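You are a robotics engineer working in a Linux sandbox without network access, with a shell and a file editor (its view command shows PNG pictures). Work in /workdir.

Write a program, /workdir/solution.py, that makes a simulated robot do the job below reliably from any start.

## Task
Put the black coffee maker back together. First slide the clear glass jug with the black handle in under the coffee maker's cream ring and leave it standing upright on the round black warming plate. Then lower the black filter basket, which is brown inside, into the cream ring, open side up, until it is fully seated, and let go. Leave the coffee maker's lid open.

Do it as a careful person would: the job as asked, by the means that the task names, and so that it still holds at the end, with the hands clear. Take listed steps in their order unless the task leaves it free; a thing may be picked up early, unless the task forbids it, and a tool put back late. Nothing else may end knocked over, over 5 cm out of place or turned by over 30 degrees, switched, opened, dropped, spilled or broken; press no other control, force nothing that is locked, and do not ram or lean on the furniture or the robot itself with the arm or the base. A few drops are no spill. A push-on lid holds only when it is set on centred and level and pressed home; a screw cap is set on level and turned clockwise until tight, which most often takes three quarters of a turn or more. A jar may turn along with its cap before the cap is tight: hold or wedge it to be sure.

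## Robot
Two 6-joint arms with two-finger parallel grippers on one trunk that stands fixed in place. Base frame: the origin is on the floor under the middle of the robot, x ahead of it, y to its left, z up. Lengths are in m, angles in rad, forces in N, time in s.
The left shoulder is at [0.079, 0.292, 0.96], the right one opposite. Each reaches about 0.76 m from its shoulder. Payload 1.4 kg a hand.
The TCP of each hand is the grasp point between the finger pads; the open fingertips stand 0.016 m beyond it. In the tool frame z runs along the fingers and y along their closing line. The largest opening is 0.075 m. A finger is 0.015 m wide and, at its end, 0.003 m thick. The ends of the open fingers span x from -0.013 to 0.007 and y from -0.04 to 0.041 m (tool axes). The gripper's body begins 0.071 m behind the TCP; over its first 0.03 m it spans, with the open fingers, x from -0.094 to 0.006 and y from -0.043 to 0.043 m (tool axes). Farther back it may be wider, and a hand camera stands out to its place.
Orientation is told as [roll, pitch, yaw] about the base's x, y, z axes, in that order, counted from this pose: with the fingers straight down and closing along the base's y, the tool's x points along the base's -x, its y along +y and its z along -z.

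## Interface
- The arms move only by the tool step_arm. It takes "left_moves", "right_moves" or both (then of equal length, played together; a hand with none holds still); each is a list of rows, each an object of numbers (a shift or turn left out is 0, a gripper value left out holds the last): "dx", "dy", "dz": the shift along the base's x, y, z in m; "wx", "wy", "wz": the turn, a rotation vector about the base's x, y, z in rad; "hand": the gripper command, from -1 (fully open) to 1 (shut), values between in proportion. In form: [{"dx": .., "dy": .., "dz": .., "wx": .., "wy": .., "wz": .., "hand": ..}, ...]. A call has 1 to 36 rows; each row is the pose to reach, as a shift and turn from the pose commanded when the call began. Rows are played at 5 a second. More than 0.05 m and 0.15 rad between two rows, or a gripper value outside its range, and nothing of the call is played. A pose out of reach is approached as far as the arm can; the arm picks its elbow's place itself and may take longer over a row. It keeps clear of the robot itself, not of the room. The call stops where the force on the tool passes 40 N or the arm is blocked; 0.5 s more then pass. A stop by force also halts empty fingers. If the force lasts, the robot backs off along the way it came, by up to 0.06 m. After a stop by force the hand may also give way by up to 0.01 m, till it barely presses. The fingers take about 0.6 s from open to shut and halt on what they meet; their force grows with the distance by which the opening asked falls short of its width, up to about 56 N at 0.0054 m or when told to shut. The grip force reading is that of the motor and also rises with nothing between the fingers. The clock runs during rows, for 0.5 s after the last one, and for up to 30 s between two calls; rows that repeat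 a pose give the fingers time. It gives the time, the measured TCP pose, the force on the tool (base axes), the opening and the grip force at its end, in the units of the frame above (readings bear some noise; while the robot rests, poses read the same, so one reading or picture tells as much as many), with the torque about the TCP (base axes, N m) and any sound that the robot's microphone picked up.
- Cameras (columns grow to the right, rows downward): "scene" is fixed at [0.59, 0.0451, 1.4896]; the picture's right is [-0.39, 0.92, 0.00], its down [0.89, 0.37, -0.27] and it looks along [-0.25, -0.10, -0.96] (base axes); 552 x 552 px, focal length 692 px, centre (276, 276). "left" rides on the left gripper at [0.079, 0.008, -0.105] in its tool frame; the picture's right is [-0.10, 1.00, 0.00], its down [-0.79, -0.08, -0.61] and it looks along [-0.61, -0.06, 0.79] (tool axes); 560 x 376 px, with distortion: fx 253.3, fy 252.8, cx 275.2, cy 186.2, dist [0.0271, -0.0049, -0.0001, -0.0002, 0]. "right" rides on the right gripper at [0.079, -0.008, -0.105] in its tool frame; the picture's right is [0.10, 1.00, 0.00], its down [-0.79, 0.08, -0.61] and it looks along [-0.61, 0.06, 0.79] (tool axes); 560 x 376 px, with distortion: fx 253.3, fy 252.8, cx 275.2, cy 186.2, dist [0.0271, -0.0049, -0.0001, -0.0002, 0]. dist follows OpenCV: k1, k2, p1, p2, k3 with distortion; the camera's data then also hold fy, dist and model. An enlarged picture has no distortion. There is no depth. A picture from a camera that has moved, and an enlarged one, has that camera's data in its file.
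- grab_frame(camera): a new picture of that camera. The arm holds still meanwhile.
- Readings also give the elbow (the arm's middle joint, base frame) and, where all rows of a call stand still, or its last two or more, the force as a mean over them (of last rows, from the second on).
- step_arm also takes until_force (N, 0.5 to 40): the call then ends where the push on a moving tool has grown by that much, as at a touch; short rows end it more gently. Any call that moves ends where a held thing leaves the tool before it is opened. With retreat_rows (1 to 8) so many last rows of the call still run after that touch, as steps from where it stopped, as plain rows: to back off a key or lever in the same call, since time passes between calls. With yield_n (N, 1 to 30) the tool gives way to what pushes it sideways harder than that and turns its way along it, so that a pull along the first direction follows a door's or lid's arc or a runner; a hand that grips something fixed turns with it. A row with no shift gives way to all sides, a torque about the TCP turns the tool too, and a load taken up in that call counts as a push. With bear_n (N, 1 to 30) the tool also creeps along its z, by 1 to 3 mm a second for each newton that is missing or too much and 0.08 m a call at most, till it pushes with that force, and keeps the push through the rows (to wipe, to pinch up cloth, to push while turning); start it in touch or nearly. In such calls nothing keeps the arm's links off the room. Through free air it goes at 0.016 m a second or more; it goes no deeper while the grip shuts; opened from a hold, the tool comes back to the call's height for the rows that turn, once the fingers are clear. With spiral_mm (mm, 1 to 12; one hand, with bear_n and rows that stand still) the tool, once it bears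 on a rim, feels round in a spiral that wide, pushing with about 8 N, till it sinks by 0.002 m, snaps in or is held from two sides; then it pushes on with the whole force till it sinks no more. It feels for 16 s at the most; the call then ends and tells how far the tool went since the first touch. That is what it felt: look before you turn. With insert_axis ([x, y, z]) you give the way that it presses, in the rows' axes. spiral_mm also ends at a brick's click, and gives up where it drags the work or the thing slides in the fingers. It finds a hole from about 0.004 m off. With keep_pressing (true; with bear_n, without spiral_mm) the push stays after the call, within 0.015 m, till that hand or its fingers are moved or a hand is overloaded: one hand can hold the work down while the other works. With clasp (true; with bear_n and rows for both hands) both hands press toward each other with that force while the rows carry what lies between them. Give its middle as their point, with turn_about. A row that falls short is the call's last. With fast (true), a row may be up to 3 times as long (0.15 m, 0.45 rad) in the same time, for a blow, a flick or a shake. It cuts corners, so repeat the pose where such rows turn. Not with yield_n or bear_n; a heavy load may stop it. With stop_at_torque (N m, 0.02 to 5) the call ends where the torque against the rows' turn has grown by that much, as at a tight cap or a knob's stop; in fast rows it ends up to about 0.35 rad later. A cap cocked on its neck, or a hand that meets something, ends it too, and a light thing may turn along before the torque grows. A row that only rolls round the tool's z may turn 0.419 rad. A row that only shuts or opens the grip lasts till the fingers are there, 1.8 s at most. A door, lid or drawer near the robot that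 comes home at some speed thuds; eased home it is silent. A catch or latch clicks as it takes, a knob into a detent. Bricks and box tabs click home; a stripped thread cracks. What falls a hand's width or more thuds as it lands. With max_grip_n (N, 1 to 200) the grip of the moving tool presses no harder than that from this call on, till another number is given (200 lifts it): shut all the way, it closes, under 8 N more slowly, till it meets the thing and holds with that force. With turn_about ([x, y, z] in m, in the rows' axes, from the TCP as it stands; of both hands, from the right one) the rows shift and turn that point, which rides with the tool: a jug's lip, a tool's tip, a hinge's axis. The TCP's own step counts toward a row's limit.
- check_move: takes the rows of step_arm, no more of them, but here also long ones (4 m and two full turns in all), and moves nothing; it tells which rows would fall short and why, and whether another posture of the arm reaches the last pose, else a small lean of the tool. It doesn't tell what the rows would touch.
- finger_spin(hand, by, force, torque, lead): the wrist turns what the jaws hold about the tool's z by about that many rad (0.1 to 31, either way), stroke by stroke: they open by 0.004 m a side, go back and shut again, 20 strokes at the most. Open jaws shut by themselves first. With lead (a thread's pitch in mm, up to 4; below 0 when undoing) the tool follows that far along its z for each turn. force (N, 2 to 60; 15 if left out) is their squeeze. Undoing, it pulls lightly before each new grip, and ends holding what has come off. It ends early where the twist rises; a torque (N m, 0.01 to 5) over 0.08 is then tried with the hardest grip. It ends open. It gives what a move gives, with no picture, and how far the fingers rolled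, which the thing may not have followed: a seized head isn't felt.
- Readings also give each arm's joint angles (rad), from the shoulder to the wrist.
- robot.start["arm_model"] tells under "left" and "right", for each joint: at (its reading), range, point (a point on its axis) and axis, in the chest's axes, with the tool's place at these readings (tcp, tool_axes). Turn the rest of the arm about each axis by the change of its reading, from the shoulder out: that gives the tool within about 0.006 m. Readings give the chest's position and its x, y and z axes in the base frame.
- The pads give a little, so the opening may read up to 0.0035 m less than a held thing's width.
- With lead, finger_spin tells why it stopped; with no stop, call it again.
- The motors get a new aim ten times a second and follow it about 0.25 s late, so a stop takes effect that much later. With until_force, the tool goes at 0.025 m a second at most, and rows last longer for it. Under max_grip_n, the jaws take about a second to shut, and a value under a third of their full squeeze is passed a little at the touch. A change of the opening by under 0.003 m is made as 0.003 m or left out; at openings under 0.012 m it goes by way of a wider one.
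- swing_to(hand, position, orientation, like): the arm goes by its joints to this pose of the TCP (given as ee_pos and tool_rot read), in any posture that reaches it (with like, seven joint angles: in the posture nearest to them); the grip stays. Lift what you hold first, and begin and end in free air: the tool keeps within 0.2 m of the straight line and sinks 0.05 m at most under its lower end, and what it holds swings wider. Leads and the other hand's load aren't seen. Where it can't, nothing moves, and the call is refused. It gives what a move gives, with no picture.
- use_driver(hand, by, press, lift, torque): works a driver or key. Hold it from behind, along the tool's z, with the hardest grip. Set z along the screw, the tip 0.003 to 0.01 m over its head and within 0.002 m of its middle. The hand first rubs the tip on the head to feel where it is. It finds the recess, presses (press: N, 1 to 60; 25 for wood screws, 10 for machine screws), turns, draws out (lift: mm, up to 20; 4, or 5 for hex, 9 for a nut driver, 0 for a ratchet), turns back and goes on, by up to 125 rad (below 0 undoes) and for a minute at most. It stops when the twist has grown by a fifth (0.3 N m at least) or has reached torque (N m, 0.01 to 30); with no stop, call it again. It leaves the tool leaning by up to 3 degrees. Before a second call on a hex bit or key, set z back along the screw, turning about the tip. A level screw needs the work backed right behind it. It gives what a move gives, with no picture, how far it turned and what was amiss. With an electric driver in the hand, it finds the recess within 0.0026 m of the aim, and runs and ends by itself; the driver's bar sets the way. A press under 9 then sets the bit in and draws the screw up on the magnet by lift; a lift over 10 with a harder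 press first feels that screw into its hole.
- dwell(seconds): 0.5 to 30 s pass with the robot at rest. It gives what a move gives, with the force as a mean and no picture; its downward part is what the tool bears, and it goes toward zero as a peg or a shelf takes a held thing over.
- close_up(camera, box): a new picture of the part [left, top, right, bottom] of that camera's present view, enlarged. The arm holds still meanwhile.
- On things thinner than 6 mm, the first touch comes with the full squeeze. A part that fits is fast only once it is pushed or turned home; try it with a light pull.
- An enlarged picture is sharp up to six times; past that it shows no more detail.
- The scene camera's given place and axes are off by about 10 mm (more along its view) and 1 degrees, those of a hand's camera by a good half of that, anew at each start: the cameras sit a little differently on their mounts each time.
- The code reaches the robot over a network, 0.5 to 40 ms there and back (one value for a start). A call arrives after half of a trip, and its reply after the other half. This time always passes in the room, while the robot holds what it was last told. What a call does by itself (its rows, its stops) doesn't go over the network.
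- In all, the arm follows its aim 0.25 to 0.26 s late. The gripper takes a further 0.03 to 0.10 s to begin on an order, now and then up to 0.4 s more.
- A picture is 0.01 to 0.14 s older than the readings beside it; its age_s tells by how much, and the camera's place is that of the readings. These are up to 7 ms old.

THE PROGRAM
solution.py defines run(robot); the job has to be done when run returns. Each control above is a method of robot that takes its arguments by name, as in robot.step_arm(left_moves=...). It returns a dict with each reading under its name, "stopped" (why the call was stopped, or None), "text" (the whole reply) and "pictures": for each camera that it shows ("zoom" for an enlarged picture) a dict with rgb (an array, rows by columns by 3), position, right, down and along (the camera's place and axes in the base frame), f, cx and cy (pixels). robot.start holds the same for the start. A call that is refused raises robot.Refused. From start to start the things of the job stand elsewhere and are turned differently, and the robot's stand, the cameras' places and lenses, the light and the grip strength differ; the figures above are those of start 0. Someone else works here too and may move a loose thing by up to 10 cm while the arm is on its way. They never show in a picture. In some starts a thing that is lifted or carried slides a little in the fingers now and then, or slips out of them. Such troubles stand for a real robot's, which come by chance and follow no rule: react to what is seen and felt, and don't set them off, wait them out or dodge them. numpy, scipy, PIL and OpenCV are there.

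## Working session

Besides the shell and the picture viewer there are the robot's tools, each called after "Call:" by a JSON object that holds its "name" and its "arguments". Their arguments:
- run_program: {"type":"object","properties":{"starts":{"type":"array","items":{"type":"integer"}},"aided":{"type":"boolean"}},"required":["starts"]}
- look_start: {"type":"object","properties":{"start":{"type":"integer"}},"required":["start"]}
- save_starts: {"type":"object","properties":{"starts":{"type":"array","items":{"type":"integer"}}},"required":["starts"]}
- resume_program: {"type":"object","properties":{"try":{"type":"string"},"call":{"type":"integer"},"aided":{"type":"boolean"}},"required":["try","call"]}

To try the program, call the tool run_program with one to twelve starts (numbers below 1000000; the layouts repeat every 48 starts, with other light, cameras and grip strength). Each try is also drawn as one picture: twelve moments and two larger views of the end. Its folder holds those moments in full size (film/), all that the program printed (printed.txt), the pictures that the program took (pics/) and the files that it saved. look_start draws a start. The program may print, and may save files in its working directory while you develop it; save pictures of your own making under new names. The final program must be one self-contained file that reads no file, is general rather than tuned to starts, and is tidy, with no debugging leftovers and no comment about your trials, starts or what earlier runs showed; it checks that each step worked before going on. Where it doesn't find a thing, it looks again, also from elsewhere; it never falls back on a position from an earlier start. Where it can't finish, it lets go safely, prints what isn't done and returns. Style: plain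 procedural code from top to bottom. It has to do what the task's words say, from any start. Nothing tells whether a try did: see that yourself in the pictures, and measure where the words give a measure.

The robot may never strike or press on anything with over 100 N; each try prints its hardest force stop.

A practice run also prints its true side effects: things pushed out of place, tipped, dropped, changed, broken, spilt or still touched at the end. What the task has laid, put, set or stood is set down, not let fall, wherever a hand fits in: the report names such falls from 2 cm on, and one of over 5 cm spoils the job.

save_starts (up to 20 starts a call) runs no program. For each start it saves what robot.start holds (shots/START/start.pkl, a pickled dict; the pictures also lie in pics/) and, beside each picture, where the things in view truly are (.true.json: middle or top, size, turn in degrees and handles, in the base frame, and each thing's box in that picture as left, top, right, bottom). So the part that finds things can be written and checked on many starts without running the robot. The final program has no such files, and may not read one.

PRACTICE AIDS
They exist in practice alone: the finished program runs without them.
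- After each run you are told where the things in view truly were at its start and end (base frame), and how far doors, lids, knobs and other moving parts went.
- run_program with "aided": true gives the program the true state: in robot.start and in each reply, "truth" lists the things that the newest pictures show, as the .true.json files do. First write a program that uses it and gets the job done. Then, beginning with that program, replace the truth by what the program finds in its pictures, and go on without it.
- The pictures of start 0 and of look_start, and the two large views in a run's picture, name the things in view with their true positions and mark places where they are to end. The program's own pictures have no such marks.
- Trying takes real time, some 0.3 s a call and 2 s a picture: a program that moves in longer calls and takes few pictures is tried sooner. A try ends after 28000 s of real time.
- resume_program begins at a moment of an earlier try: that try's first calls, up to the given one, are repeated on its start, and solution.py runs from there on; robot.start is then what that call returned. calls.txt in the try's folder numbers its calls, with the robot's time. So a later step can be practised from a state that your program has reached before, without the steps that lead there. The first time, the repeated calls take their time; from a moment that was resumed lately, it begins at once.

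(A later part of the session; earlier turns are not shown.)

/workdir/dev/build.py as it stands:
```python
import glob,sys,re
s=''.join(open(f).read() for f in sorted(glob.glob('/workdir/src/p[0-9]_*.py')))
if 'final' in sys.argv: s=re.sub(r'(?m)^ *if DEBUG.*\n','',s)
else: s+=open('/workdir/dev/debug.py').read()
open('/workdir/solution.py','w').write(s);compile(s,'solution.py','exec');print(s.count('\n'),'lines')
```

```bash
cd /workdir; python dev/build.py final; awk 'length>120' solution.py; grep -n DEBUG solution.py; sed -n 1,420p solution.py
```

```text
1505 lines
"""Put the coffee maker back together: the jug onto the warming plate, then the basket into the ring.

Shape models of the things are fitted to the edges in the hand cameras' pictures. One Kalman filter
keeps the things' poses together with the errors of the joint readings and the cameras' mounts.
Grasps and ways are chosen for reach and clearance, and each step is checked in a new picture.
"""
from types import SimpleNamespace

import cv2
import numpy as np
from scipy.spatial.distance import cdist
from scipy.spatial.transform import Rotation

HANDS = ("left", "right")
OTHER = {"left": "right", "right": "left"}
X, Y, Z = np.eye(3)
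DEG = np.pi / 180


# ---------------------------------------------------------------- frames (all take stacks as well)

def unit(v):
    return v / (np.linalg.norm(v, axis=-1, keepdims=True) + 1e-12)


def turn(axis, angle=1.0):
    """Rotation matrix for the rotation vector axis * angle."""
    v = np.asarray(axis, float) * np.asarray(angle, float)[..., None]
    a = np.linalg.norm(v, axis=-1)[..., None, None]
    k = np.cross(np.eye(3), unit(v)[..., None, :])
    return np.eye(3) + np.sin(a) * k + (1 - np.cos(a)) * k @ k


def rotvec(R):
    return Rotation.from_matrix(R).as_rotvec()


def frame(p=(0, 0, 0), R=np.eye(3)):
    p = np.asarray(p, float)
    T = np.zeros(np.broadcast_shapes(p.shape[:-1], R.shape[:-2]) + (4, 4))
    T[..., :3, :3], T[..., :3, 3], T[..., 3, 3] = R, p, 1
    return T


def inv(T):
    R = T[..., :3, :3].swapaxes(-1, -2)
    return frame(-(R @ T[..., :3, 3:])[..., 0], R)


def put(T, points):
    return points @ T[..., :3, :3].swapaxes(-1, -2) + T[..., None, :3, 3]


def nudged(T, x):
    """A pose shifted and turned on the spot by six numbers in the base's axes."""
    return frame(T[..., :3, 3] + x[..., :3], turn(x[..., 3:]) @ T[..., :3, :3])


def raised(T, height):
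    return frame(np.multiply.outer(height, Z)) @ T


def upright(p, yaw):
    return frame(p, turn(Z, yaw))


def yaw_of(T):
    return np.arctan2(T[..., 1, 0], T[..., 0, 0])


def tilt_of(T):
    return np.arccos(np.clip(T[..., 2, 2], -1, 1))


def heading(yaw):
    return np.stack([np.cos(yaw), np.sin(yaw), 0 * yaw], -1)


def wrap(angle):
    return (angle + np.pi) % (2 * np.pi) - np.pi


def pointing(yaw, pitch):
    """Tool axes for fingers that point towards yaw and down by pitch, closing level."""
    return turn(Z, yaw) @ turn(Y, np.asarray(pitch) + np.pi / 2)


def grid(*axes):
    return [a.ravel() for a in np.meshgrid(*axes, indexing="ij")]


# ---------------------------------------------------------------- arm kinematics

JOINTS = [0, 1, 3, 4, 5, 6]


def arm_model(start, hand):
    told = start["arm_model"][hand]
    chest = frame(start["chest position"], np.array(start["chest axes"]).T)
    point = put(chest, np.array(told["point"])[JOINTS])
    axis = unit(np.array(told["axis"])[JOINTS] @ chest[:3, :3].T)
    tool = chest @ frame(told["tcp"], Rotation.from_matrix(np.array(told["tool_axes"]).T).as_matrix())
    across = np.cross(axis[5], np.cross(axis[4], axis[5]))
    wrist = point[4] + axis[4] * ((point[5] - point[4]) @ across) / (axis[4] @ across)
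    return SimpleNamespace(at=np.array(told["at"])[JOINTS], range=np.array(told["range"])[JOINTS],
                           point=point, axis=axis, tool=tool, wrist=wrist)


def links(arm, q):
    """How each link has moved from the model's posture, from the shoulder out."""
    moved = [np.eye(4)]
    for i in range(6):
        R = turn(arm.axis[i], q[..., i] - arm.at[i])
        moved.append(moved[-1] @ frame(arm.point[i] - R @ arm.point[i], R))
    return moved[1:]


def tool_pose(arm, q):
    return links(arm, q)[-1] @ arm.tool


def angle_about(axis, a, b):
    return np.arctan2(np.cross(a, b) @ axis, (a * b).sum(-1) - (a @ axis) * (b @ axis))


def joints_for(arm, T):
    """Joint angles for a tool pose, elbow up. Out of reach, the elbow comes out straight."""
    base, shoulder, elbow, cuff = arm.point[:4]
    swivel, bend, _, _, wag, roll = arm.axis
    motion = T @ inv(arm.tool)
    wrist = put(motion, arm.wrist[None])[..., 0, :]
    first = angle_about(swivel, arm.wrist - base, wrist - base)
    back = turn(swivel, -first)
    wrist = base + (back @ (wrist - base)[..., None])[..., 0]
    R = back @ motion[..., :3, :3]
    side = bend @ np.cross(wag, roll)
    fifth = (np.arcsin(np.clip((R @ roll) @ bend, -1, 1)) - np.arcsin(roll @ bend)) * np.sign(side)
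    pitch = angle_about(bend, turn(wag, fifth) @ roll, R @ roll)
    sixth = angle_about(roll, wag, ((turn(bend, pitch) @ turn(wag, fifth)).swapaxes(-1, -2) @ R) @ wag)
    span = wrist - turn(bend, pitch) @ (arm.wrist - cuff) - shoulder
    upper, fore = elbow - shoulder, cuff - elbow
    cosine = ((span ** 2).sum(-1) - upper @ upper - fore @ fore) / (2 * np.sqrt((upper @ upper) * (fore @ fore)))
    bent = angle_about(bend, upper, fore)
    third = np.arccos(np.clip(cosine, -1, 1)) * np.sign(bent) - bent
    second = angle_about(bend, upper + turn(bend, third) @ fore, span)
    q = arm.at + np.stack([first, second, third, pitch - second - third, fifth, sixth], -1)
    middle = arm.range.mean(1)
    return middle + wrap(q - middle)


# ---------------------------------------------------------------- shapes of the things
# Each thing has its own frame, z up. The machine's origin is the middle of the warming plate and
# its x points to the switch; the jug's x points to its handle and the basket's x to its tab.
# "table" is the one that jug and basket stand on, "stand" the lower one under the machine.
# "ring" stands in for the machine until it is known which way that faces.

HEIGHT = {"ring": 0.449, "machine": 0.449, "table": 0.48, "stand": 0.42, "jug": 0.48, "basket": 0.48}
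ROUND = {"machine": 0.075, "jug": 0.062, "basket": 0.067}       # what lies beyond this radius shows the turn
FIXED = ("ring", "table", "stand", "machine")
LOOSE = ("basket", "jug")
SEAT = {"jug": 0.0, "basket": 0.1545}       # height of the foot over the plate when in place
FOOT = {"jug": 0.052, "basket": 0.021}      # radius on which a thing stands
STANDING = upright(0 * Z, np.arange(0, 360, 30) * DEG)
LYING = [upright(z * Z, np.arange(0, 360, 10) * DEG) @ frame(R=turn(Y, tilt * DEG) @ turn(Z, roll * DEG))
         for z, tilt, roll in ((0.018, 51, 45), (0.018, 51, -45), (0.019, 55, 120), (0.015, 43, 0))]    # the basket
DARK, BROWN, GLASS, ROOM, TOP, CREAM = 0.0, 0.25, 0.35, 0.7, 0.75, 1.0


def loft(rings, shades, spacing=0.006):
    """Mesh through closed rings: its faces, and points along its edges with the two faces there."""
    rings = np.asarray(rings, float)
    ahead = np.roll(rings, -1, 1)
    quad = np.stack([rings[:-1], ahead[:-1], ahead[1:], rings[1:]], 2)
    normal = unit(np.cross(quad[:, :, 2] - quad[:, :, 0], quad[:, :, 3] - quad[:, :, 1]))
    face = np.concatenate([normal, np.broadcast_to(np.reshape(shades, (-1, 1, 1)), normal.shape[:2] + (1,))], 2)
    edge = np.r_[np.concatenate([rings[1:-1], ahead[1:-1], face[:-1], face[1:]], 2).reshape(-1, 14),
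                 np.concatenate([rings[:-1], rings[1:], face, np.roll(face, 1, 1)], 2).reshape(-1, 14)]
    count = np.ceil(np.round(np.linalg.norm(edge[:, 3:6] - edge[:, :3], axis=1) / spacing, 2)).astype(int)
    edge = np.repeat(edge, count, 0)
    part = np.concatenate([(np.arange(n) + 0.5) / n for n in count if n])[:, None]
    along = edge[:, 3:6] - edge[:, :3]
    return dict(quad=quad.reshape(-1, 4, 3), face=face.reshape(-1, 4), point=edge[:, :3] + part * along,
                tangent=unit(along), one=edge[:, 6:10], two=edge[:, 10:])


def lathe(profile, n=48):
    """Round body from rows of (radius, height, shade of the band that follows)."""
    circle = heading(np.arange(n) * 2 * np.pi / n) * (1 + (np.pi / n) ** 2 / 4)
    return loft([r * circle + z * Z for r, z, _ in profile], [shade for _, _, shade in profile[:-1]])


def capped(rings, shade=DARK, spacing=0.006):
    rings = np.array(rings, float)
    return loft([0 * rings[0] + rings[0].mean(0), *rings, 0 * rings[-1] + rings[-1].mean(0)], shade, spacing)


def oblong(x0, x1, y0, y1, z, r=0.0):
    corners = np.array([[x1 - r, y1 - r, z], [x0 + r, y1 - r, z], [x0 + r, y0 + r, z], [x1 - r, y0 + r, z]])
    arcs = (np.arange(4)[:, None] + np.linspace(0, 1, 4 if r else 1)) * np.pi / 2
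    return (corners[:, None] + r * heading(arcs)).reshape(-1, 3)


def block(x0, x1, y, z0, z1, r=0.0, T=np.eye(4)):
    return capped([put(T, oblong(x0, x1, -y, y, z, r)) for z in (z0, z1)])


def rod(path, r, n=16):
    path = np.asarray(path, float)
    around = heading(np.arange(n) * 2 * np.pi / n)
    rings = []
    for p, d in zip(path, unit(np.gradient(path, axis=0))):
        side = unit(Y - d * d[1])
        rings.append(p + r * around @ np.array([side, np.cross(d, side), d]))
    return capped(rings)


def join(*parts):
    return {key: np.concatenate([part[key] for part in parts]) for key in parts[0]}


def table_mesh(r):
    return lathe([(0, -0.012, DARK), (r - 0.003, -0.012, DARK), (r, -0.009, DARK), (r, -0.003, DARK),
                  (r - 0.003, 0, DARK), (r - 0.0055, 0, TOP), (0, 0, TOP)], 72)


def make_meshes():
    ring = lathe([(0.0555, 0.16, CREAM), (0.0735, 0.16, CREAM), (0.0735, 0.2093, CREAM),
                  (0.0555, 0.2093, CREAM), (0.0555, 0.16, CREAM)])
    arc = heading(np.linspace(0, np.pi, 13))[:, :2] * 0.07 + (0, 0.152)
    hinge = frame((-0.152, 0, 0.261), turn(Y, -10 * DEG))
    lid = [put(hinge, np.array([(x, y, z) for y, z in [(0.07, 0.002), *arc, (-0.07, 0.002)]]))
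           for x in (-0.006, 0.002)]
    machine = join(ring, capped(lid),
                   lathe([(0, -0.029, DARK), (0.0734, -0.029, DARK), (0.0734, -0.002, DARK), (0, -0.002, DARK)]),
                   block(-0.15, 0, 0.0705, -0.029, -0.003, 0.012),
                   block(-0.15, -0.0724, 0.0705, -0.003, 0.074, 0.012),
                   block(-0.15, -0.0737, 0.072, 0.074, 0.2536, 0.029),
                   block(0, 0.025, 0.009, -0.004, 0.004, 0, frame((0.074, 0, 0.185), turn(Y, -25 * DEG))))
    basket = join(block(0.051, 0.0965, 0.0095, 0.072, 0.079),
                  lathe([(0, 0, DARK), (0.021, 0, DARK), (0.055, 0.0545, DARK), (0.0652, 0.0545, DARK),
                         (0.0652, 0.0606, DARK), (0.051, 0.0606, DARK), (0.051, 0.092, DARK),
                         (0.0495, 0.092, BROWN), (0.0495, 0.055, BROWN), (0.018, 0.004, BROWN), (0, 0.004, BROWN)]))
    bend = [(0.084 + 0.014 * np.sin(a), 0, 0.094 + 0.014 * np.cos(a)) for a in np.linspace(0, np.pi / 2, 5)]
    jug = join(rod([(0.056, 0, 0.107), (0.07, 0, 0.108), *bend, (0.098, 0, 0.084), (0.098, 0, 0.0305)], 0.007),
               lathe([(0, 0, GLASS), (0.05, 0, GLASS), (0.0567, 0.005, GLASS), (0.0587, 0.014, GLASS),
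                      (0.0587, 0.088, GLASS), (0.0578, 0.098, DARK), (0.0543, 0.113, GLASS), (0.0494, 0.135, GLASS),
                      (0.0474, 0.135, GLASS), (0.056, 0.085, GLASS), (0.056, 0.005, GLASS), (0, 0.005, GLASS)]))
    return dict(ring=ring, machine=machine, table=table_mesh(0.1651), stand=table_mesh(0.1701), basket=basket, jug=jug)


def finger_mesh(width):
    """Both fingers in the tool frame, from sections of (z, back x, front x, inner y, outer y)."""
    sections = [(-0.057, -0.094, 0.008, 0.002, 0.0225), (-0.047, -0.094, 0.007, 0.002, 0.0208),
                (-0.036, -0.058, 0.0067, 0.002, 0.0163), (-0.022, -0.041, 0.0065, 0.0017, 0.0108),
                (-0.011, -0.0305, 0.0063, 0.001, 0.0068), (0.003, -0.018, 0.0065, 0.0002, 0.004),
                (0.0142, -0.007, 0.0065, 0, 0.0025), (0.016, -0.005, 0.0045, 0, 0.0025)]
    return join(*[capped([oblong(x0, x1, *sorted(side * (width / 2 + np.array(ys))), z)
                          for z, x0, x1, *ys in sections], GLASS, 0.003) for side in (1, -1)])


MESH = make_meshes()
PALM = block(-0.094, 0.01, 0.062, -0.1, -0.056)

# For clearances, things are upright blocks (x from, x to, half width, z from, z to, corner radius) ...
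SOLIDS = {
    "ring": [(-0.08, 0.08, 0.08, 0, 0.3, 0.08)],
    "table": [(-0.166, 0.166, 0.166, -0.48, 0, 0.166)],
    "stand": [(-0.171, 0.171, 0.171, -0.42, 0, 0.171)],
    "machine": [(-0.074, 0.074, 0.074, 0.16, 0.21, 0.074), (-0.15, 0.074, 0.074, -0.03, 0, 0.07),
                (-0.152, -0.073, 0.072, -0.03, 0.255, 0.012), (-0.2, -0.148, 0.07, 0.25, 0.48, 0),
                (0.07, 0.105, 0.015, 0.17, 0.205, 0)],
    "jug": [(-0.06, 0.06, 0.06, 0, 0.136, 0.06), (0.05, 0.105, 0.007, 0.028, 0.115, 0.007)],
    "basket": [(-0.066, 0.066, 0.066, 0.04, 0.061, 0.066), (-0.052, 0.052, 0.052, 0, 0.092, 0.052),
               (0.05, 0.097, 0.01, 0.071, 0.08, 0)],
    "body": [(-0.126, 0.126, 0.41, 0.812, 0.85, 0), (-0.055, 0.055, 0.1, 0, 0.85, 0)]}


def ball_ring(r, z, size):
    return [(*(r * d[:2]), z, size) for d in heading(np.arange(10) * np.pi / 5)]


# ... and whatever moves is a set of balls (x, y, z, radius).
BALLS = {
    "jug": np.array(ball_ring(0.045, 0.015, 0.015) + ball_ring(0.037, 0.07, 0.024) + ball_ring(0.04, 0.123, 0.013)
                    + [(0.098, 0, 0.035, 0.008), (0.098, 0, 0.07, 0.008), (0.095, 0, 0.105, 0.01)]),
    "basket": np.array(ball_ring(0.057, 0.058, 0.01) + ball_ring(0.042, 0.083, 0.01)
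                       + [(0, 0, 0.028, 0.03), (0.087, 0, 0.076, 0.012)]),
    "palm": np.array([(x, y, -0.09, 0.023) for x in (-0.075, -0.013) for y in (-0.028, 0.028)]
                     + [(-0.044, 0, -0.125, 0.035), (0.087, 0, -0.115, 0.022), (0.04, 0, -0.11, 0.015)])}


def finger_balls(width):
    spots = [(0, 0.012, 0.005), (0, -0.005, 0.006), (-0.017, -0.003, 0.005), (-0.03, -0.018, 0.007),
             (-0.002, -0.03, 0.009), (-0.05, -0.037, 0.009), (-0.07, -0.049, 0.01), (-0.086, -0.055, 0.011),
             (-0.004, -0.055, 0.012)]
    return np.array([(x, side * (width / 2 + r), z, r) for x, z, r in spots for side in (1, -1)])


# ---------------------------------------------------------------- what is known, and how well
# The state holds six numbers for each of these names. Those of a hand are the errors of its joint
# readings and "slope" how they grow with the angles. All others are a shift and a turn: of the tool,
# lasting ("bias") or passing ("play"), of the camera on its mount, and of each thing.

NAMES = [hand + part for hand in HANDS for part in ("", " slope", " bias", " play", " camera")] + [*FIXED, *LOOSE]
SLOT = {name: slice(6 * i, 6 * i + 6) for i, name in enumerate(NAMES)}
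SIZE = 6 * len(NAMES)
PLAY = np.repeat([0.0014, 0.25 * DEG], 3)
PADS = frame(-0.016 * X)        # the middle of the pads' contact, in the tool frame
SLIDE = np.array([0.002, 0.0005, 0.002, 0.8 * DEG, 2 * DEG, 0.8 * DEG])     # how a thing may shift and turn there


def new_state(robot):
    start = robot.start
    s = SimpleNamespace(robot=robot, read=dict(start), random=np.random.default_rng(0),
                        x=np.zeros(SIZE), cov=1e-10 * np.eye(SIZE), base={}, parent={},
                        turn_seen=dict.fromkeys(ROUND, 0), arm={}, friction={}, weight={}, trail={},
                        grasp_number=None, caution=0.0, making_room=False, asides=0,
                        tried={(name, hand): np.zeros(len(GRASPS[name][0])) for name in LOOSE for hand in HANDS})
    for hand in HANDS:
        arm = s.arm[hand] = arm_model(start, hand)
        told = start["pictures"][hand]
        axes = Rotation.from_matrix(np.array([told["right"], told["down"], told["along"]]).T).as_matrix()
        assume(s, hand + " camera", inv(arm.tool) @ frame(told["position"], axes),
               (0.004, 0.003, 0.007, 0.7 * DEG, 0.7 * DEG, 0.7 * DEG), hand)
        errors = np.zeros((6, SIZE))        # in the start posture the joints' errors turn the tool but hardly shift it
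        errors[:, SLOT[hand]] = np.diag([0.01, 0.01, 0.012, 0.044, 0.028, 0.04])
        errors[:, SLOT[hand + " bias"]][:, :3] = (arm.tool - tool_pose(arm, arm.at + errors[:, SLOT[hand]]))[:, :3, 3]
        s.cov += errors.T @ errors
        loosen(s, hand + " slope", np.full(6, 0.008))
        loosen(s, hand + " bias", np.repeat([0.0045, 0.009], 3))
        loosen(s, hand + " play", PLAY)
        s.friction[hand], s.weight[hand], s.trail[hand] = np.zeros(6), 0.0, []
    return s


def assume(s, name, T, spread, parent=None):
    """Begin anew with a thing at pose T, given in the frame of the hand that it rides on, if any."""
    k = SLOT[name]
    s.base[name], s.parent[name], s.x[k] = T, parent, 0
    s.cov[k, :] = s.cov[:, k] = 0
    loosen(s, name, spread)


def loosen(s, name, spread):
    """Add doubt: six standard deviations, or rows of six that vary independently of each other."""
    rows = np.diag(spread) if np.ndim(spread) == 1 else spread
    s.cov[SLOT[name], SLOT[name]] += rows.T @ rows


def slacken(s, name, times):
    """Add doubt about how a held thing sits between the pads."""
    pads = grip(s, name) @ PADS
    axes = pads[:3, :3].T
    loosen(s, name, times * SLIDE[:, None] * np.block([[axes, 0 * axes], [np.cross(pads[:3, 3], axes), axes]]))


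def readings(s, hand):
    return np.array(s.read[hand + "_joint angles"])[JOINTS]


def opening(s, hand):
    return s.read[hand + "_grip_width"]


def tool_error(hand, x):
    return x[..., SLOT[hand + " bias"]] + x[..., SLOT[hand + " play"]]


def pose(s, name, x=None):
    """Where a hand's tool frame or a thing truly is, in the base frame."""
    x = s.x if x is None else x
    if name in HANDS:
        arm, q = s.arm[name], readings(s, name)
        q = q + x[..., SLOT[name]] + x[..., SLOT[name + " slope"]] * (q - arm.at)
        return nudged(tool_pose(arm, q), tool_error(name, x))
    T = s.base[name] @ nudged(np.eye(4), x[..., SLOT[name]])
    return pose(s, s.parent[name], x) @ T if s.parent[name] else T


def things(s):
    return [name for name in FIXED + LOOSE if name in s.base]


def held(s, hand):
    return next((name for name in LOOSE if s.parent.get(name) == hand), None)


def grip(s, name):
    """The pose of the tool that holds a thing, in that thing's frame."""
    return inv(pose(s, name)) @ pose(s, s.parent[name])


# ---------------------------------------------------------------- fitting shapes to a picture's edges

def prepare(hand, picture):
    f = np.array([picture["f"], picture.get("fy", picture["f"])])
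    centre = np.array([picture["cx"], picture["cy"]]) - 0.5
    lens = np.array([[f[0], 0, centre[0]], [0, f[1], centre[1]], [0, 0, 1]])
    rgb = cv2.undistort(picture["rgb"], lens, np.array(picture.get("dist", [0] * 5), float))
    level = np.log(cv2.GaussianBlur(rgb.astype("f"), (0, 0), 0.7) + 60)
    slope = np.stack(np.gradient(cv2.GaussianBlur(level.mean(2), (0, 0), 0.9))[::-1], -1)
    slope /= np.linalg.norm(slope, axis=-1, keepdims=True) + 0.015
    slope[[0, -1]] = slope[:, [0, -1]] = 0
    return SimpleNamespace(hand=hand, f=f, centre=centre, level=level, slope=slope, size=np.array(rgb.shape[1::-1]))


def project(view, points):
    return points[..., :2] / np.maximum(points[..., 2:], 0.01) * view.f + view.centre


def from_camera(s, view, name, x=None):
    return inv(pose(s, view.hand + " camera", x)) @ pose(s, name, x)


def mesh_of(s, name):
    return finger_mesh(opening(s, name)) if name in HANDS else MESH[name]


def scenery(s, view):
    """All that may hide something from this camera, as pairs of a mesh and its pose in the camera's frame."""
```

```bash
cd /workdir; sed -n 420,780p solution.py
```

```text
    """All that may hide something from this camera, as pairs of a mesh and its pose in the camera's frame."""
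    parts = [(mesh_of(s, name), from_camera(s, view, name)) for name in things(s) + list(HANDS)]
    parts += [(PALM, from_camera(s, view, hand)) for hand in HANDS]
    other = OTHER[view.hand]
    arm = s.arm[other]
    moved = links(arm, joints_for(arm, pose(s, other)))
    spine = [put(moved[i], p[None])[0] for i, p in ((1, arm.point[2]), (2, arm.point[3]), (5, arm.wrist))]
    spine.append(put(pose(s, other), np.array([[-0.044, 0, -0.09]]))[0])
    eye = inv(pose(s, view.hand + " camera"))
    return parts + [(rod(spine[i:i + 2], 0.045, 6), eye) for i in range(3)]


def front_faces(parts):
    quads, faces = [], []
    for mesh, T in parts:
        quad, normal = put(T, mesh["quad"]), mesh["face"][:, :3] @ T[:3, :3].T
        seen = ((normal * quad[:, 0]).sum(1) < 0) & (quad[:, :, 2].max(1) > 0.01)
        quads.append(quad[seen])
        faces.append(np.c_[normal, mesh["face"][:, 3]][seen])
    quads = np.concatenate(quads)
    return quads, np.concatenate(faces), np.cross(quads, np.roll(quads, -1, 1)).transpose(1, 2, 0).astype("f")


def cast(faces, rays):
    """Depth and shade of the nearest face along each ray."""
    quads, face, sides = faces
    ray, hit = np.nonzero(np.all([rays.astype("f") @ side <= 1e-9 for side in sides], 0))
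    along = (face[hit, :3] * quads[hit, 0]).sum(1) / ((face[hit, :3] * rays[ray]).sum(1) - 1e-12)
    order = np.argsort(-along)[:(along > 0).sum()]
    depth, shade = np.full(len(rays), 9.0), np.full(len(rays), ROOM)
    depth[ray[order]], shade[ray[order]] = along[order], face[hit[order], 3]
    return depth, shade


def outline(view, mesh, T, faces, border=10):
    """Visible edge points, their normals in the picture and whether these are known to point to the brighter side."""
    to_eye = inv(T)[:3, 3] - mesh["point"]
    one, two = mesh["one"], mesh["two"]
    sees_one, sees_two = (one[:, :3] * to_eye).sum(1) > 0, (two[:, :3] * to_eye).sum(1) > 0
    crease = (one[:, 3] == CREAM) & ((one[:, :3] * two[:, :3]).sum(1) < 0.5)
    spot = put(T, mesh["point"])
    uv = project(view, spot)
    edge = (sees_one != sees_two) | (sees_one & (crease | (one[:, 3] != two[:, 3])))
    edge &= (spot[:, 2] > 0.02) & (uv > border).all(1) & (uv < view.size - 1 - border).all(1)
    spot, depth = spot[edge], spot[edge, 2:]
    normal = unit(np.cross(spot, mesh["tangent"][edge] @ T[:3, :3].T) * (1, 1, 0))
    (near, before), (far, after) = (cast(faces, (spot + aside * normal) / depth) for aside in (-0.0004, 0.0004))
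    shows = (before != after) | (before == CREAM) | ((before == GLASS) & (abs(near - far) > 0.01))
    shows &= abs(np.minimum(near, far) - depth[:, 0]) < 0.008
    signed = (np.minimum(before, after) < GLASS) & (np.maximum(before, after) > GLASS)
    return mesh["point"][edge][shows], (normal[:, :2] * np.where(after > before, 1, -1)[:, None])[shows], signed[shows]


def agreement(view, uv, normal, signed):
    """How well the picture's slopes agree with sets of edge points, 1 at best."""
    at = np.rint(uv).astype(int).clip(0, view.size - 1)
    slope = view.slope[at[..., 1], at[..., 0]]
    across = slope[..., 0] * normal[:, 0] + slope[..., 1] * normal[:, 1]
    along = slope[..., 0] * normal[:, 1] - slope[..., 1] * normal[:, 0]
    return (np.where(signed, across, across ** 2) - along ** 2).mean(-1)


def nearest_edges(view, uv, normal, signed, reach):
    """For each point, the way along its normal to the likeliest edge (in pixels) and that edge's strength."""
    steps = np.arange(-reach - 1, reach + 1.1, 0.5)
    line = (uv[:, None] + steps[:, None] * normal[:, None]).astype("f")
    level = cv2.remap(view.level, line[..., 0], line[..., 1], cv2.INTER_LINEAR, borderMode=cv2.BORDER_REPLICATE)
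    rise = level[:, 2:] - level[:, :-2]
    rise = np.where(signed[:, None], rise.mean(2), np.sqrt((rise ** 2).mean(2)))
    middle, steps = rise[:, 1:-1], steps[2:-2]
    peak = (middle >= rise[:, 2:]) & (middle > rise[:, :-2]) & (middle > 0.012)
    merit = peak * np.sqrt(middle.clip(0, 0.2)) * np.exp(-(steps / reach) ** 2)
    i, j = np.arange(len(uv)), merit.argmax(1)
    before, top, after = rise[i, j], rise[i, j + 1], rise[i, j + 2]
    offset = steps[j] + 0.5 * np.clip(0.5 * (before - after) / np.minimum(before - 2 * top + after, -1e-9), -0.5, 0.5)
    return offset, np.where(merit[i, j] > 0, np.clip(top / 0.05, 0, 1), 0)


def expected_edges(s, view, names):
    faces = front_faces(scenery(s, view))
    points, normal, signed = zip(*[outline(view, mesh_of(s, n), from_camera(s, view, n), faces) for n in names])
    return list(zip(names, points)), np.concatenate(normal), np.concatenate(signed)


def linearise(s, view, points, root):
    """Pixels and depths of the edge points, and how the pixels move along each column of root."""
    x = s.x + np.r_[np.zeros((1, SIZE)), 0.01 * root.T]
    spot = np.concatenate([put(from_camera(s, view, name, x), p) for name, p in points], 1)
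    uv = project(view, spot)
    return uv[0], spot[0, :, 2], (uv[1:] - uv[0]) / 0.01


def coarse_guess(s, view, points, normal, signed, root):
    """Try random states within the present doubt and narrow down on the best."""
    uv, _, moves = linearise(s, view, points, root)
    few = slice(None, None, 1 + len(uv) // 200)
    uv, moves = uv[few], moves[:, few].reshape(SIZE, -1)
    ways, pixels, _ = np.linalg.svd(moves / np.sqrt(len(uv)), full_matrices=False)
    ways, pixels = ways[:, :8], pixels[:8]
    best = np.zeros((1, 8))
    blur = 1.3 * pixels[0]
    while blur > 0.8:
        count = int(np.clip(30 * blur ** 2, 500, 6000))
        tries = best[s.random.integers(len(best), size=count)]
        tries = np.r_[best, tries + s.random.normal(size=(count, 8)) * np.minimum(1.3, blur / (pixels + 1e-9))]
        seen = uv.astype("f") + (tries.astype("f") @ (ways.T @ moves).astype("f")).reshape(len(tries), -1, 2)
        merit = 100 * agreement(view, seen, normal[few].astype("f"), signed[few]) - 0.5 * (tries ** 2).sum(1)
        best = tries[np.argsort(-merit)[:1 + int(2 * blur)]]
        blur /= 2.2
    return ways @ best[0]


def fit(s, view, names, least=0.5, fewest=30):
    """Fit these things to the picture, and keep the result if at least that share of their edges is found.
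    Returns the share, the surplus of found edge points over missed ones, and the same for the parts
    that show a thing's turn; or None if the things are hardly in view."""
    before, root = s.x, np.linalg.cholesky(s.cov + 1e-12 * np.eye(SIZE))
    points, normal, signed = expected_edges(s, view, names)
    if len(normal) < fewest:
        return None
    z = coarse_guess(s, view, points, normal, signed, root)
    s.x = before + root @ z
    points, normal, signed = expected_edges(s, view, names)
    if len(normal) < fewest:
        s.x = before
        return None
    for reach in (5, 4, 3, 2, 2):
        uv, depth, moves = linearise(s, view, points, root)
        gain = (moves * normal).sum(2).T
        offset, strength = nearest_edges(view, uv, normal, signed, reach)
        noise = 8 * (0.5 ** 2 + (0.0004 * view.f[0] / depth) ** 2)
        wanted = offset + gain @ z
        for _ in range(3):
            weight = strength / noise / (1 + ((wanted - gain @ z) / (reach / 2.5)) ** 2) ** 2
            certainty = gain.T @ (gain * weight[:, None]) + np.eye(SIZE)
            z = np.linalg.solve(certainty, gain.T @ (weight * wanted))
        s.x = before + root @ z
    found = strength * (abs(offset) < 1 + 0.0003 * view.f[0] / depth)
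    jutting = np.concatenate([np.hypot(p[:, 0], p[:, 1]) > ROUND.get(name, 1) for name, p in points])
    if found.mean() >= least:
        s.cov = root @ np.linalg.solve(certainty, root.T)
    else:
        s.x = before
    return SimpleNamespace(share=found.mean(), surplus=(2 * found - 1).sum(), turn=(2 * found[jutting] - 1).sum())


# ---------------------------------------------------------------- finding the things

def scan(s, view, name, poses, radius, heights=(0,), taken=()):
    """The best places for a shape among level shifts of the given poses, best first and well apart.
    taken lists pairs of a pose and the distance that the shape must keep from it."""
    eye = inv(pose(s, view.hand + " camera"))
    stride = max(0.0025, 0.012 * np.linalg.norm(put(eye, poses[:1, :3, 3])))
    across = stride * np.arange(-(radius // stride), radius // stride + 1)
    shifts = np.stack(grid(across, across, heights), 1)
    shifts = shifts[np.hypot(shifts[:, 0], shifts[:, 1]) <= radius]
    for T, least in taken:
        shifts = shifts[gap(frame(shifts) @ poses[0], T) > least]
    near = radius < 0.05
    in_front = [part for part in scenery(s, view) if near and part[0] is not MESH[name]]
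    merits = np.zeros((len(poses), len(shifts)))
    for T, merit in zip(eye @ poses, merits):
        faces = front_faces([(MESH[name], T), *in_front])
        points, normal, signed = outline(view, MESH[name], T, faces, 10 if near else -500)
        few = slice(None, None, 1 if near else 1 + len(points) // 130)
        for k in range(0, len(shifts) if len(points) >= 20 else 0, 4000):
            spot = put(T, points[few]).astype("f") + (shifts[k:k + 4000] @ eye[:3, :3].T).astype("f")[:, None]
            merit[k:k + 4000] = len(points) * agreement(view, project(view, spot), normal[few], signed[few])
    best, turned = [], 0.7 if near or tilt_of(poses[0]) > 0.5 else 3
    while len(best) < 3 and merits.max(initial=0) > 0:
        i, j = np.unravel_index(merits.argmax(), merits.shape)
        best.append(frame(shifts[j]) @ poses[i])
        alike = np.linalg.norm(poses[:, :3, :3] - poses[i, :3, :3], axis=(1, 2)) < turned
        merits[np.ix_(alike, np.linalg.norm((shifts - shifts[j])[:, :2], axis=1) < 0.03)] = 0
    return best


def turned_guesses(s, view, name, T):
    """The likeliest turns of a thing round its own axis."""
    return scan(s, view, name, T @ upright(0 * Z, np.arange(0, 360, 10) * DEG), 0.008)


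def resting(shift, yaw, T=np.eye(4)):
    """The doubt about a thing that rests on a known level. One that lies on its side may also roll and rock."""
    lean = np.sin(tilt_of(T))
    rows = np.diag([shift, shift, 0.0005 + 0.001 * lean, *[(0.1 + 2 * lean) * DEG] * 2, yaw])
    return np.r_[rows @ np.kron(np.eye(2), T[:3, :3]), [(0, 0, 0, 0, 0, yaw * lean)]]


def belief(s):
    return s.x.copy(), s.cov.copy(), dict(s.base), dict(s.parent)


def adopt(s, kept):
    s.x, s.cov, s.base, s.parent = (part.copy() for part in kept)


def choose(s, view, name, guesses, shift, angle, needed, parent=None):
    """Fit a thing anew from each guess at its pose and keep the best fit, if its surplus is more than needed."""
    before = kept = belief(s)
    best = None
    for T in guesses:
        adopt(s, before)
        if parent:
            assume(s, name, inv(pose(s, parent)) @ T, np.repeat([shift, angle], 3), parent)
            slacken(s, name, 2.5)
        else:
            assume(s, name, T, resting(shift, angle, T))
        result = fit(s, view, [name])
        if result and result.share > 0.62 and result.surplus > needed:
            best, needed, kept = result, result.surplus, belief(s)
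    adopt(s, kept)
    return best


def gap(a, b):
    """Level distance between two poses."""
    return np.linalg.norm(a[..., :2, 3] - b[..., :2, 3], axis=-1)


def find_fixed(s, view):
    """Look for whichever of the machine and the tables is not known yet."""
    eye = pose(s, view.hand + " camera")
    sight = eye[:3, :3] @ (0, -0.3, 1)
    for name in FIXED:
        machine = [pose(s, n) for n in ("ring", "machine") if n in s.base]
        if name in s.base or bool(machine) == (name == "ring"):
            continue
        if name == "machine":
            del s.base["ring"]
            if not choose(s, view, name, turned_guesses(s, view, name, machine[0]), 0.01, 5 * DEG, 100):
                assume(s, "ring", machine[0], resting(0.01, 0))
            continue
        middle = eye[:3, 3] + sight * (HEIGHT[name] - eye[2, 3]) / min(sight[2], -0.3)
        if name == "stand":
            middle[:2] = machine[0][:2, 3]
        guesses = scan(s, view, name, frame(middle)[None], 0.12 if name == "stand" else 0.55,
                       np.linspace(-0.04, 0.04, 5) / (2 if machine else 1),
                       [(machine[0], 0.2)] if name == "table" else [])
        choose(s, view, name, [frame((*T[:2, 3], HEIGHT[name])) for T in guesses], 0.03, 0, 60)


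def check_turn(s, view, name, result):
    """Try other turns of a thing whose jutting parts are not seen where they were thought to be.
    Another turn has to show better than the present one has done so far."""
    before = belief(s)
    s.turn_seen[name] = max(0, s.turn_seen[name] + min(0, result.turn))
    guesses = turned_guesses(s, view, name, pose(s, name))
    other = choose(s, view, name, guesses, 0.004, 5 * DEG, result.surplus + 6)
    if other and other.turn > s.turn_seen[name]:
        return other
    adopt(s, before)
    return result


def swung(grasp, angle):
    """What becomes of a tool's pose in a thing's frame when the thing swings between the pads."""
    return grasp @ PADS @ frame(R=turn(Y, angle)) @ inv(PADS)


def follow_held(s, view, name):
    """See how a thing sits in the fingers; if it is not where it was, try how it may have slid or swung."""
    slacken(s, name, 1)
    result = fit(s, view, [name], 0.62)
    if result and result.share < 0.7:
        hand = s.parent[name]
        swing, spin = grid(np.arange(-70, 71, 5) * DEG, np.arange(-8, 9, 8) * DEG)
        grasps = swung(GRASPS[name][0][s.grasp_number], swing)
        grasps[:, :3, :3] = turn(Z, spin) @ grasps[:, :3, :3]
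        guesses = scan(s, view, name, pose(s, hand) @ inv(grasps), 0.007, np.arange(-0.028, 0.008, 0.0035))
        return choose(s, view, name, [pose(s, name), *guesses], 0.0015, 1.2 * DEG,
                      max(30, result.surplus + 20), hand) or result
    return result


def search(s, view, name, result):
    """Look for a loose thing all over the table, for a better fit than this result. The basket may have tipped over."""
    places = [pose(s, name)] if result else []
    middle, others = pose(s, "table")[:3, 3], [pose(s, n) for n in obstacles(s, name) if n in LOOSE]
    for postures, least in [([STANDING], 0.1)] + [(LYING, 0.07)] * (name == "basket"):
        places += [T for poses in postures
                   for T in scan(s, view, name, frame(middle) @ poses, 0.16, taken=[(T, least) for T in others])
                   if result is None or result.share < 0.6 or gap(T, pose(s, name)) > 0.012]
        found = choose(s, view, name, places, 0.005, 10 * DEG, max(40, result.surplus + 25 if result else 0))
        if found:
            result, s.turn_seen[name] = found, 0
        if result and result.share > 0.65:
            break
        places = []
    return result


def follow_loose(s, view, name):
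    """Find a loose thing where it was, or else wherever it is on the table now."""
    result = None
    if name in s.base:
        before = belief(s)
        housed = "machine" in s.base and in_machine(s, name)
        loosen(s, name, resting(0.001, DEG) if housed else resting(0.004, 3 * DEG, s.base[name]))
        middle = put(from_camera(s, view, name), 0.06 * Z[None])[0]
        close = middle[2] < 0.2 and (abs(project(view, middle) - view.centre) < 0.42 * view.size).all()
        result = fit(s, view, [name], 0.6, 35 if close else 75)
        if result is None:
            adopt(s, before)
            return None
    if "table" in s.base and (result is None or result.share < 0.68):
        result = search(s, view, name, result)
    if result and result.share > 0.6 and result.turn < 8:
        result = check_turn(s, view, name, result)
    if result and result.share > 0.6:
        s.turn_seen[name] = max(s.turn_seen[name], result.turn)
    return result


def follow_fixed(s, view):
    """Refine the arm's errors and the places of the machine and the tables."""
    known = [name for name in things(s) if name in FIXED]
    loosen(s, view.hand, np.full(6, 0.08 * DEG))
    if "machine" in known:
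        loosen(s, "machine", resting(0.0002, 0.5 * DEG))
    result = fit(s, view, known, 0.58) if known else None
    if result and result.share < 0.58:
        before = belief(s)
        loosen(s, view.hand, np.full(6, 1.2 * DEG))
        result = fit(s, view, known, 0.62)
        if not result or result.share < 0.62:
            adopt(s, before)
    if result and result.share > 0.58 and result.turn < 0:
        machine = fit(s, view, ["machine"], 2)
        if machine and machine.turn < 0:
            check_turn(s, view, "machine", machine)
    if result:
        s.turn_seen["machine"] = max(s.turn_seen["machine"], result.turn)


def digest(s, hand, picture):
    """Bring what is known up to date with a picture. Returns the share of each loose thing's edges that
    was found in it (None: out of view)."""
    view = prepare(hand, picture)
    fit(s, view, [hand], 0.6)
    follow_fixed(s, view)
    if not {"machine", "table", "stand"} <= set(s.base):
        find_fixed(s, view)
    shares = {}
    for name in LOOSE:
        result = (follow_held if s.parent.get(name) else follow_loose)(s, view, name)
        shares[name] = result and result.share
    return shares


# ---------------------------------------------------------------- reach and clearance

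def distance(name, points):
    """From points in a thing's frame to its solids."""
    x0, x1, y, z0, z1, r = np.array(SOLIDS[name], "f").T
    points = points.astype("f")[..., None]
    dx = abs(points[..., 0, :] - (x0 + x1) / 2) - (x1 - x0) / 2 + r
    dy = abs(points[..., 1, :]) - y + r
    dz = abs(points[..., 2, :] - (z0 + z1) / 2) - (z1 - z0) / 2
    flat = np.sqrt(dx.clip(0) ** 2 + dy.clip(0) ** 2) + np.maximum(dx, dy).clip(None, 0) - r
    return (np.sqrt(flat.clip(0) ** 2 + dz.clip(0) ** 2) + np.maximum(flat, dz).clip(None, 0)).min(-1)
```

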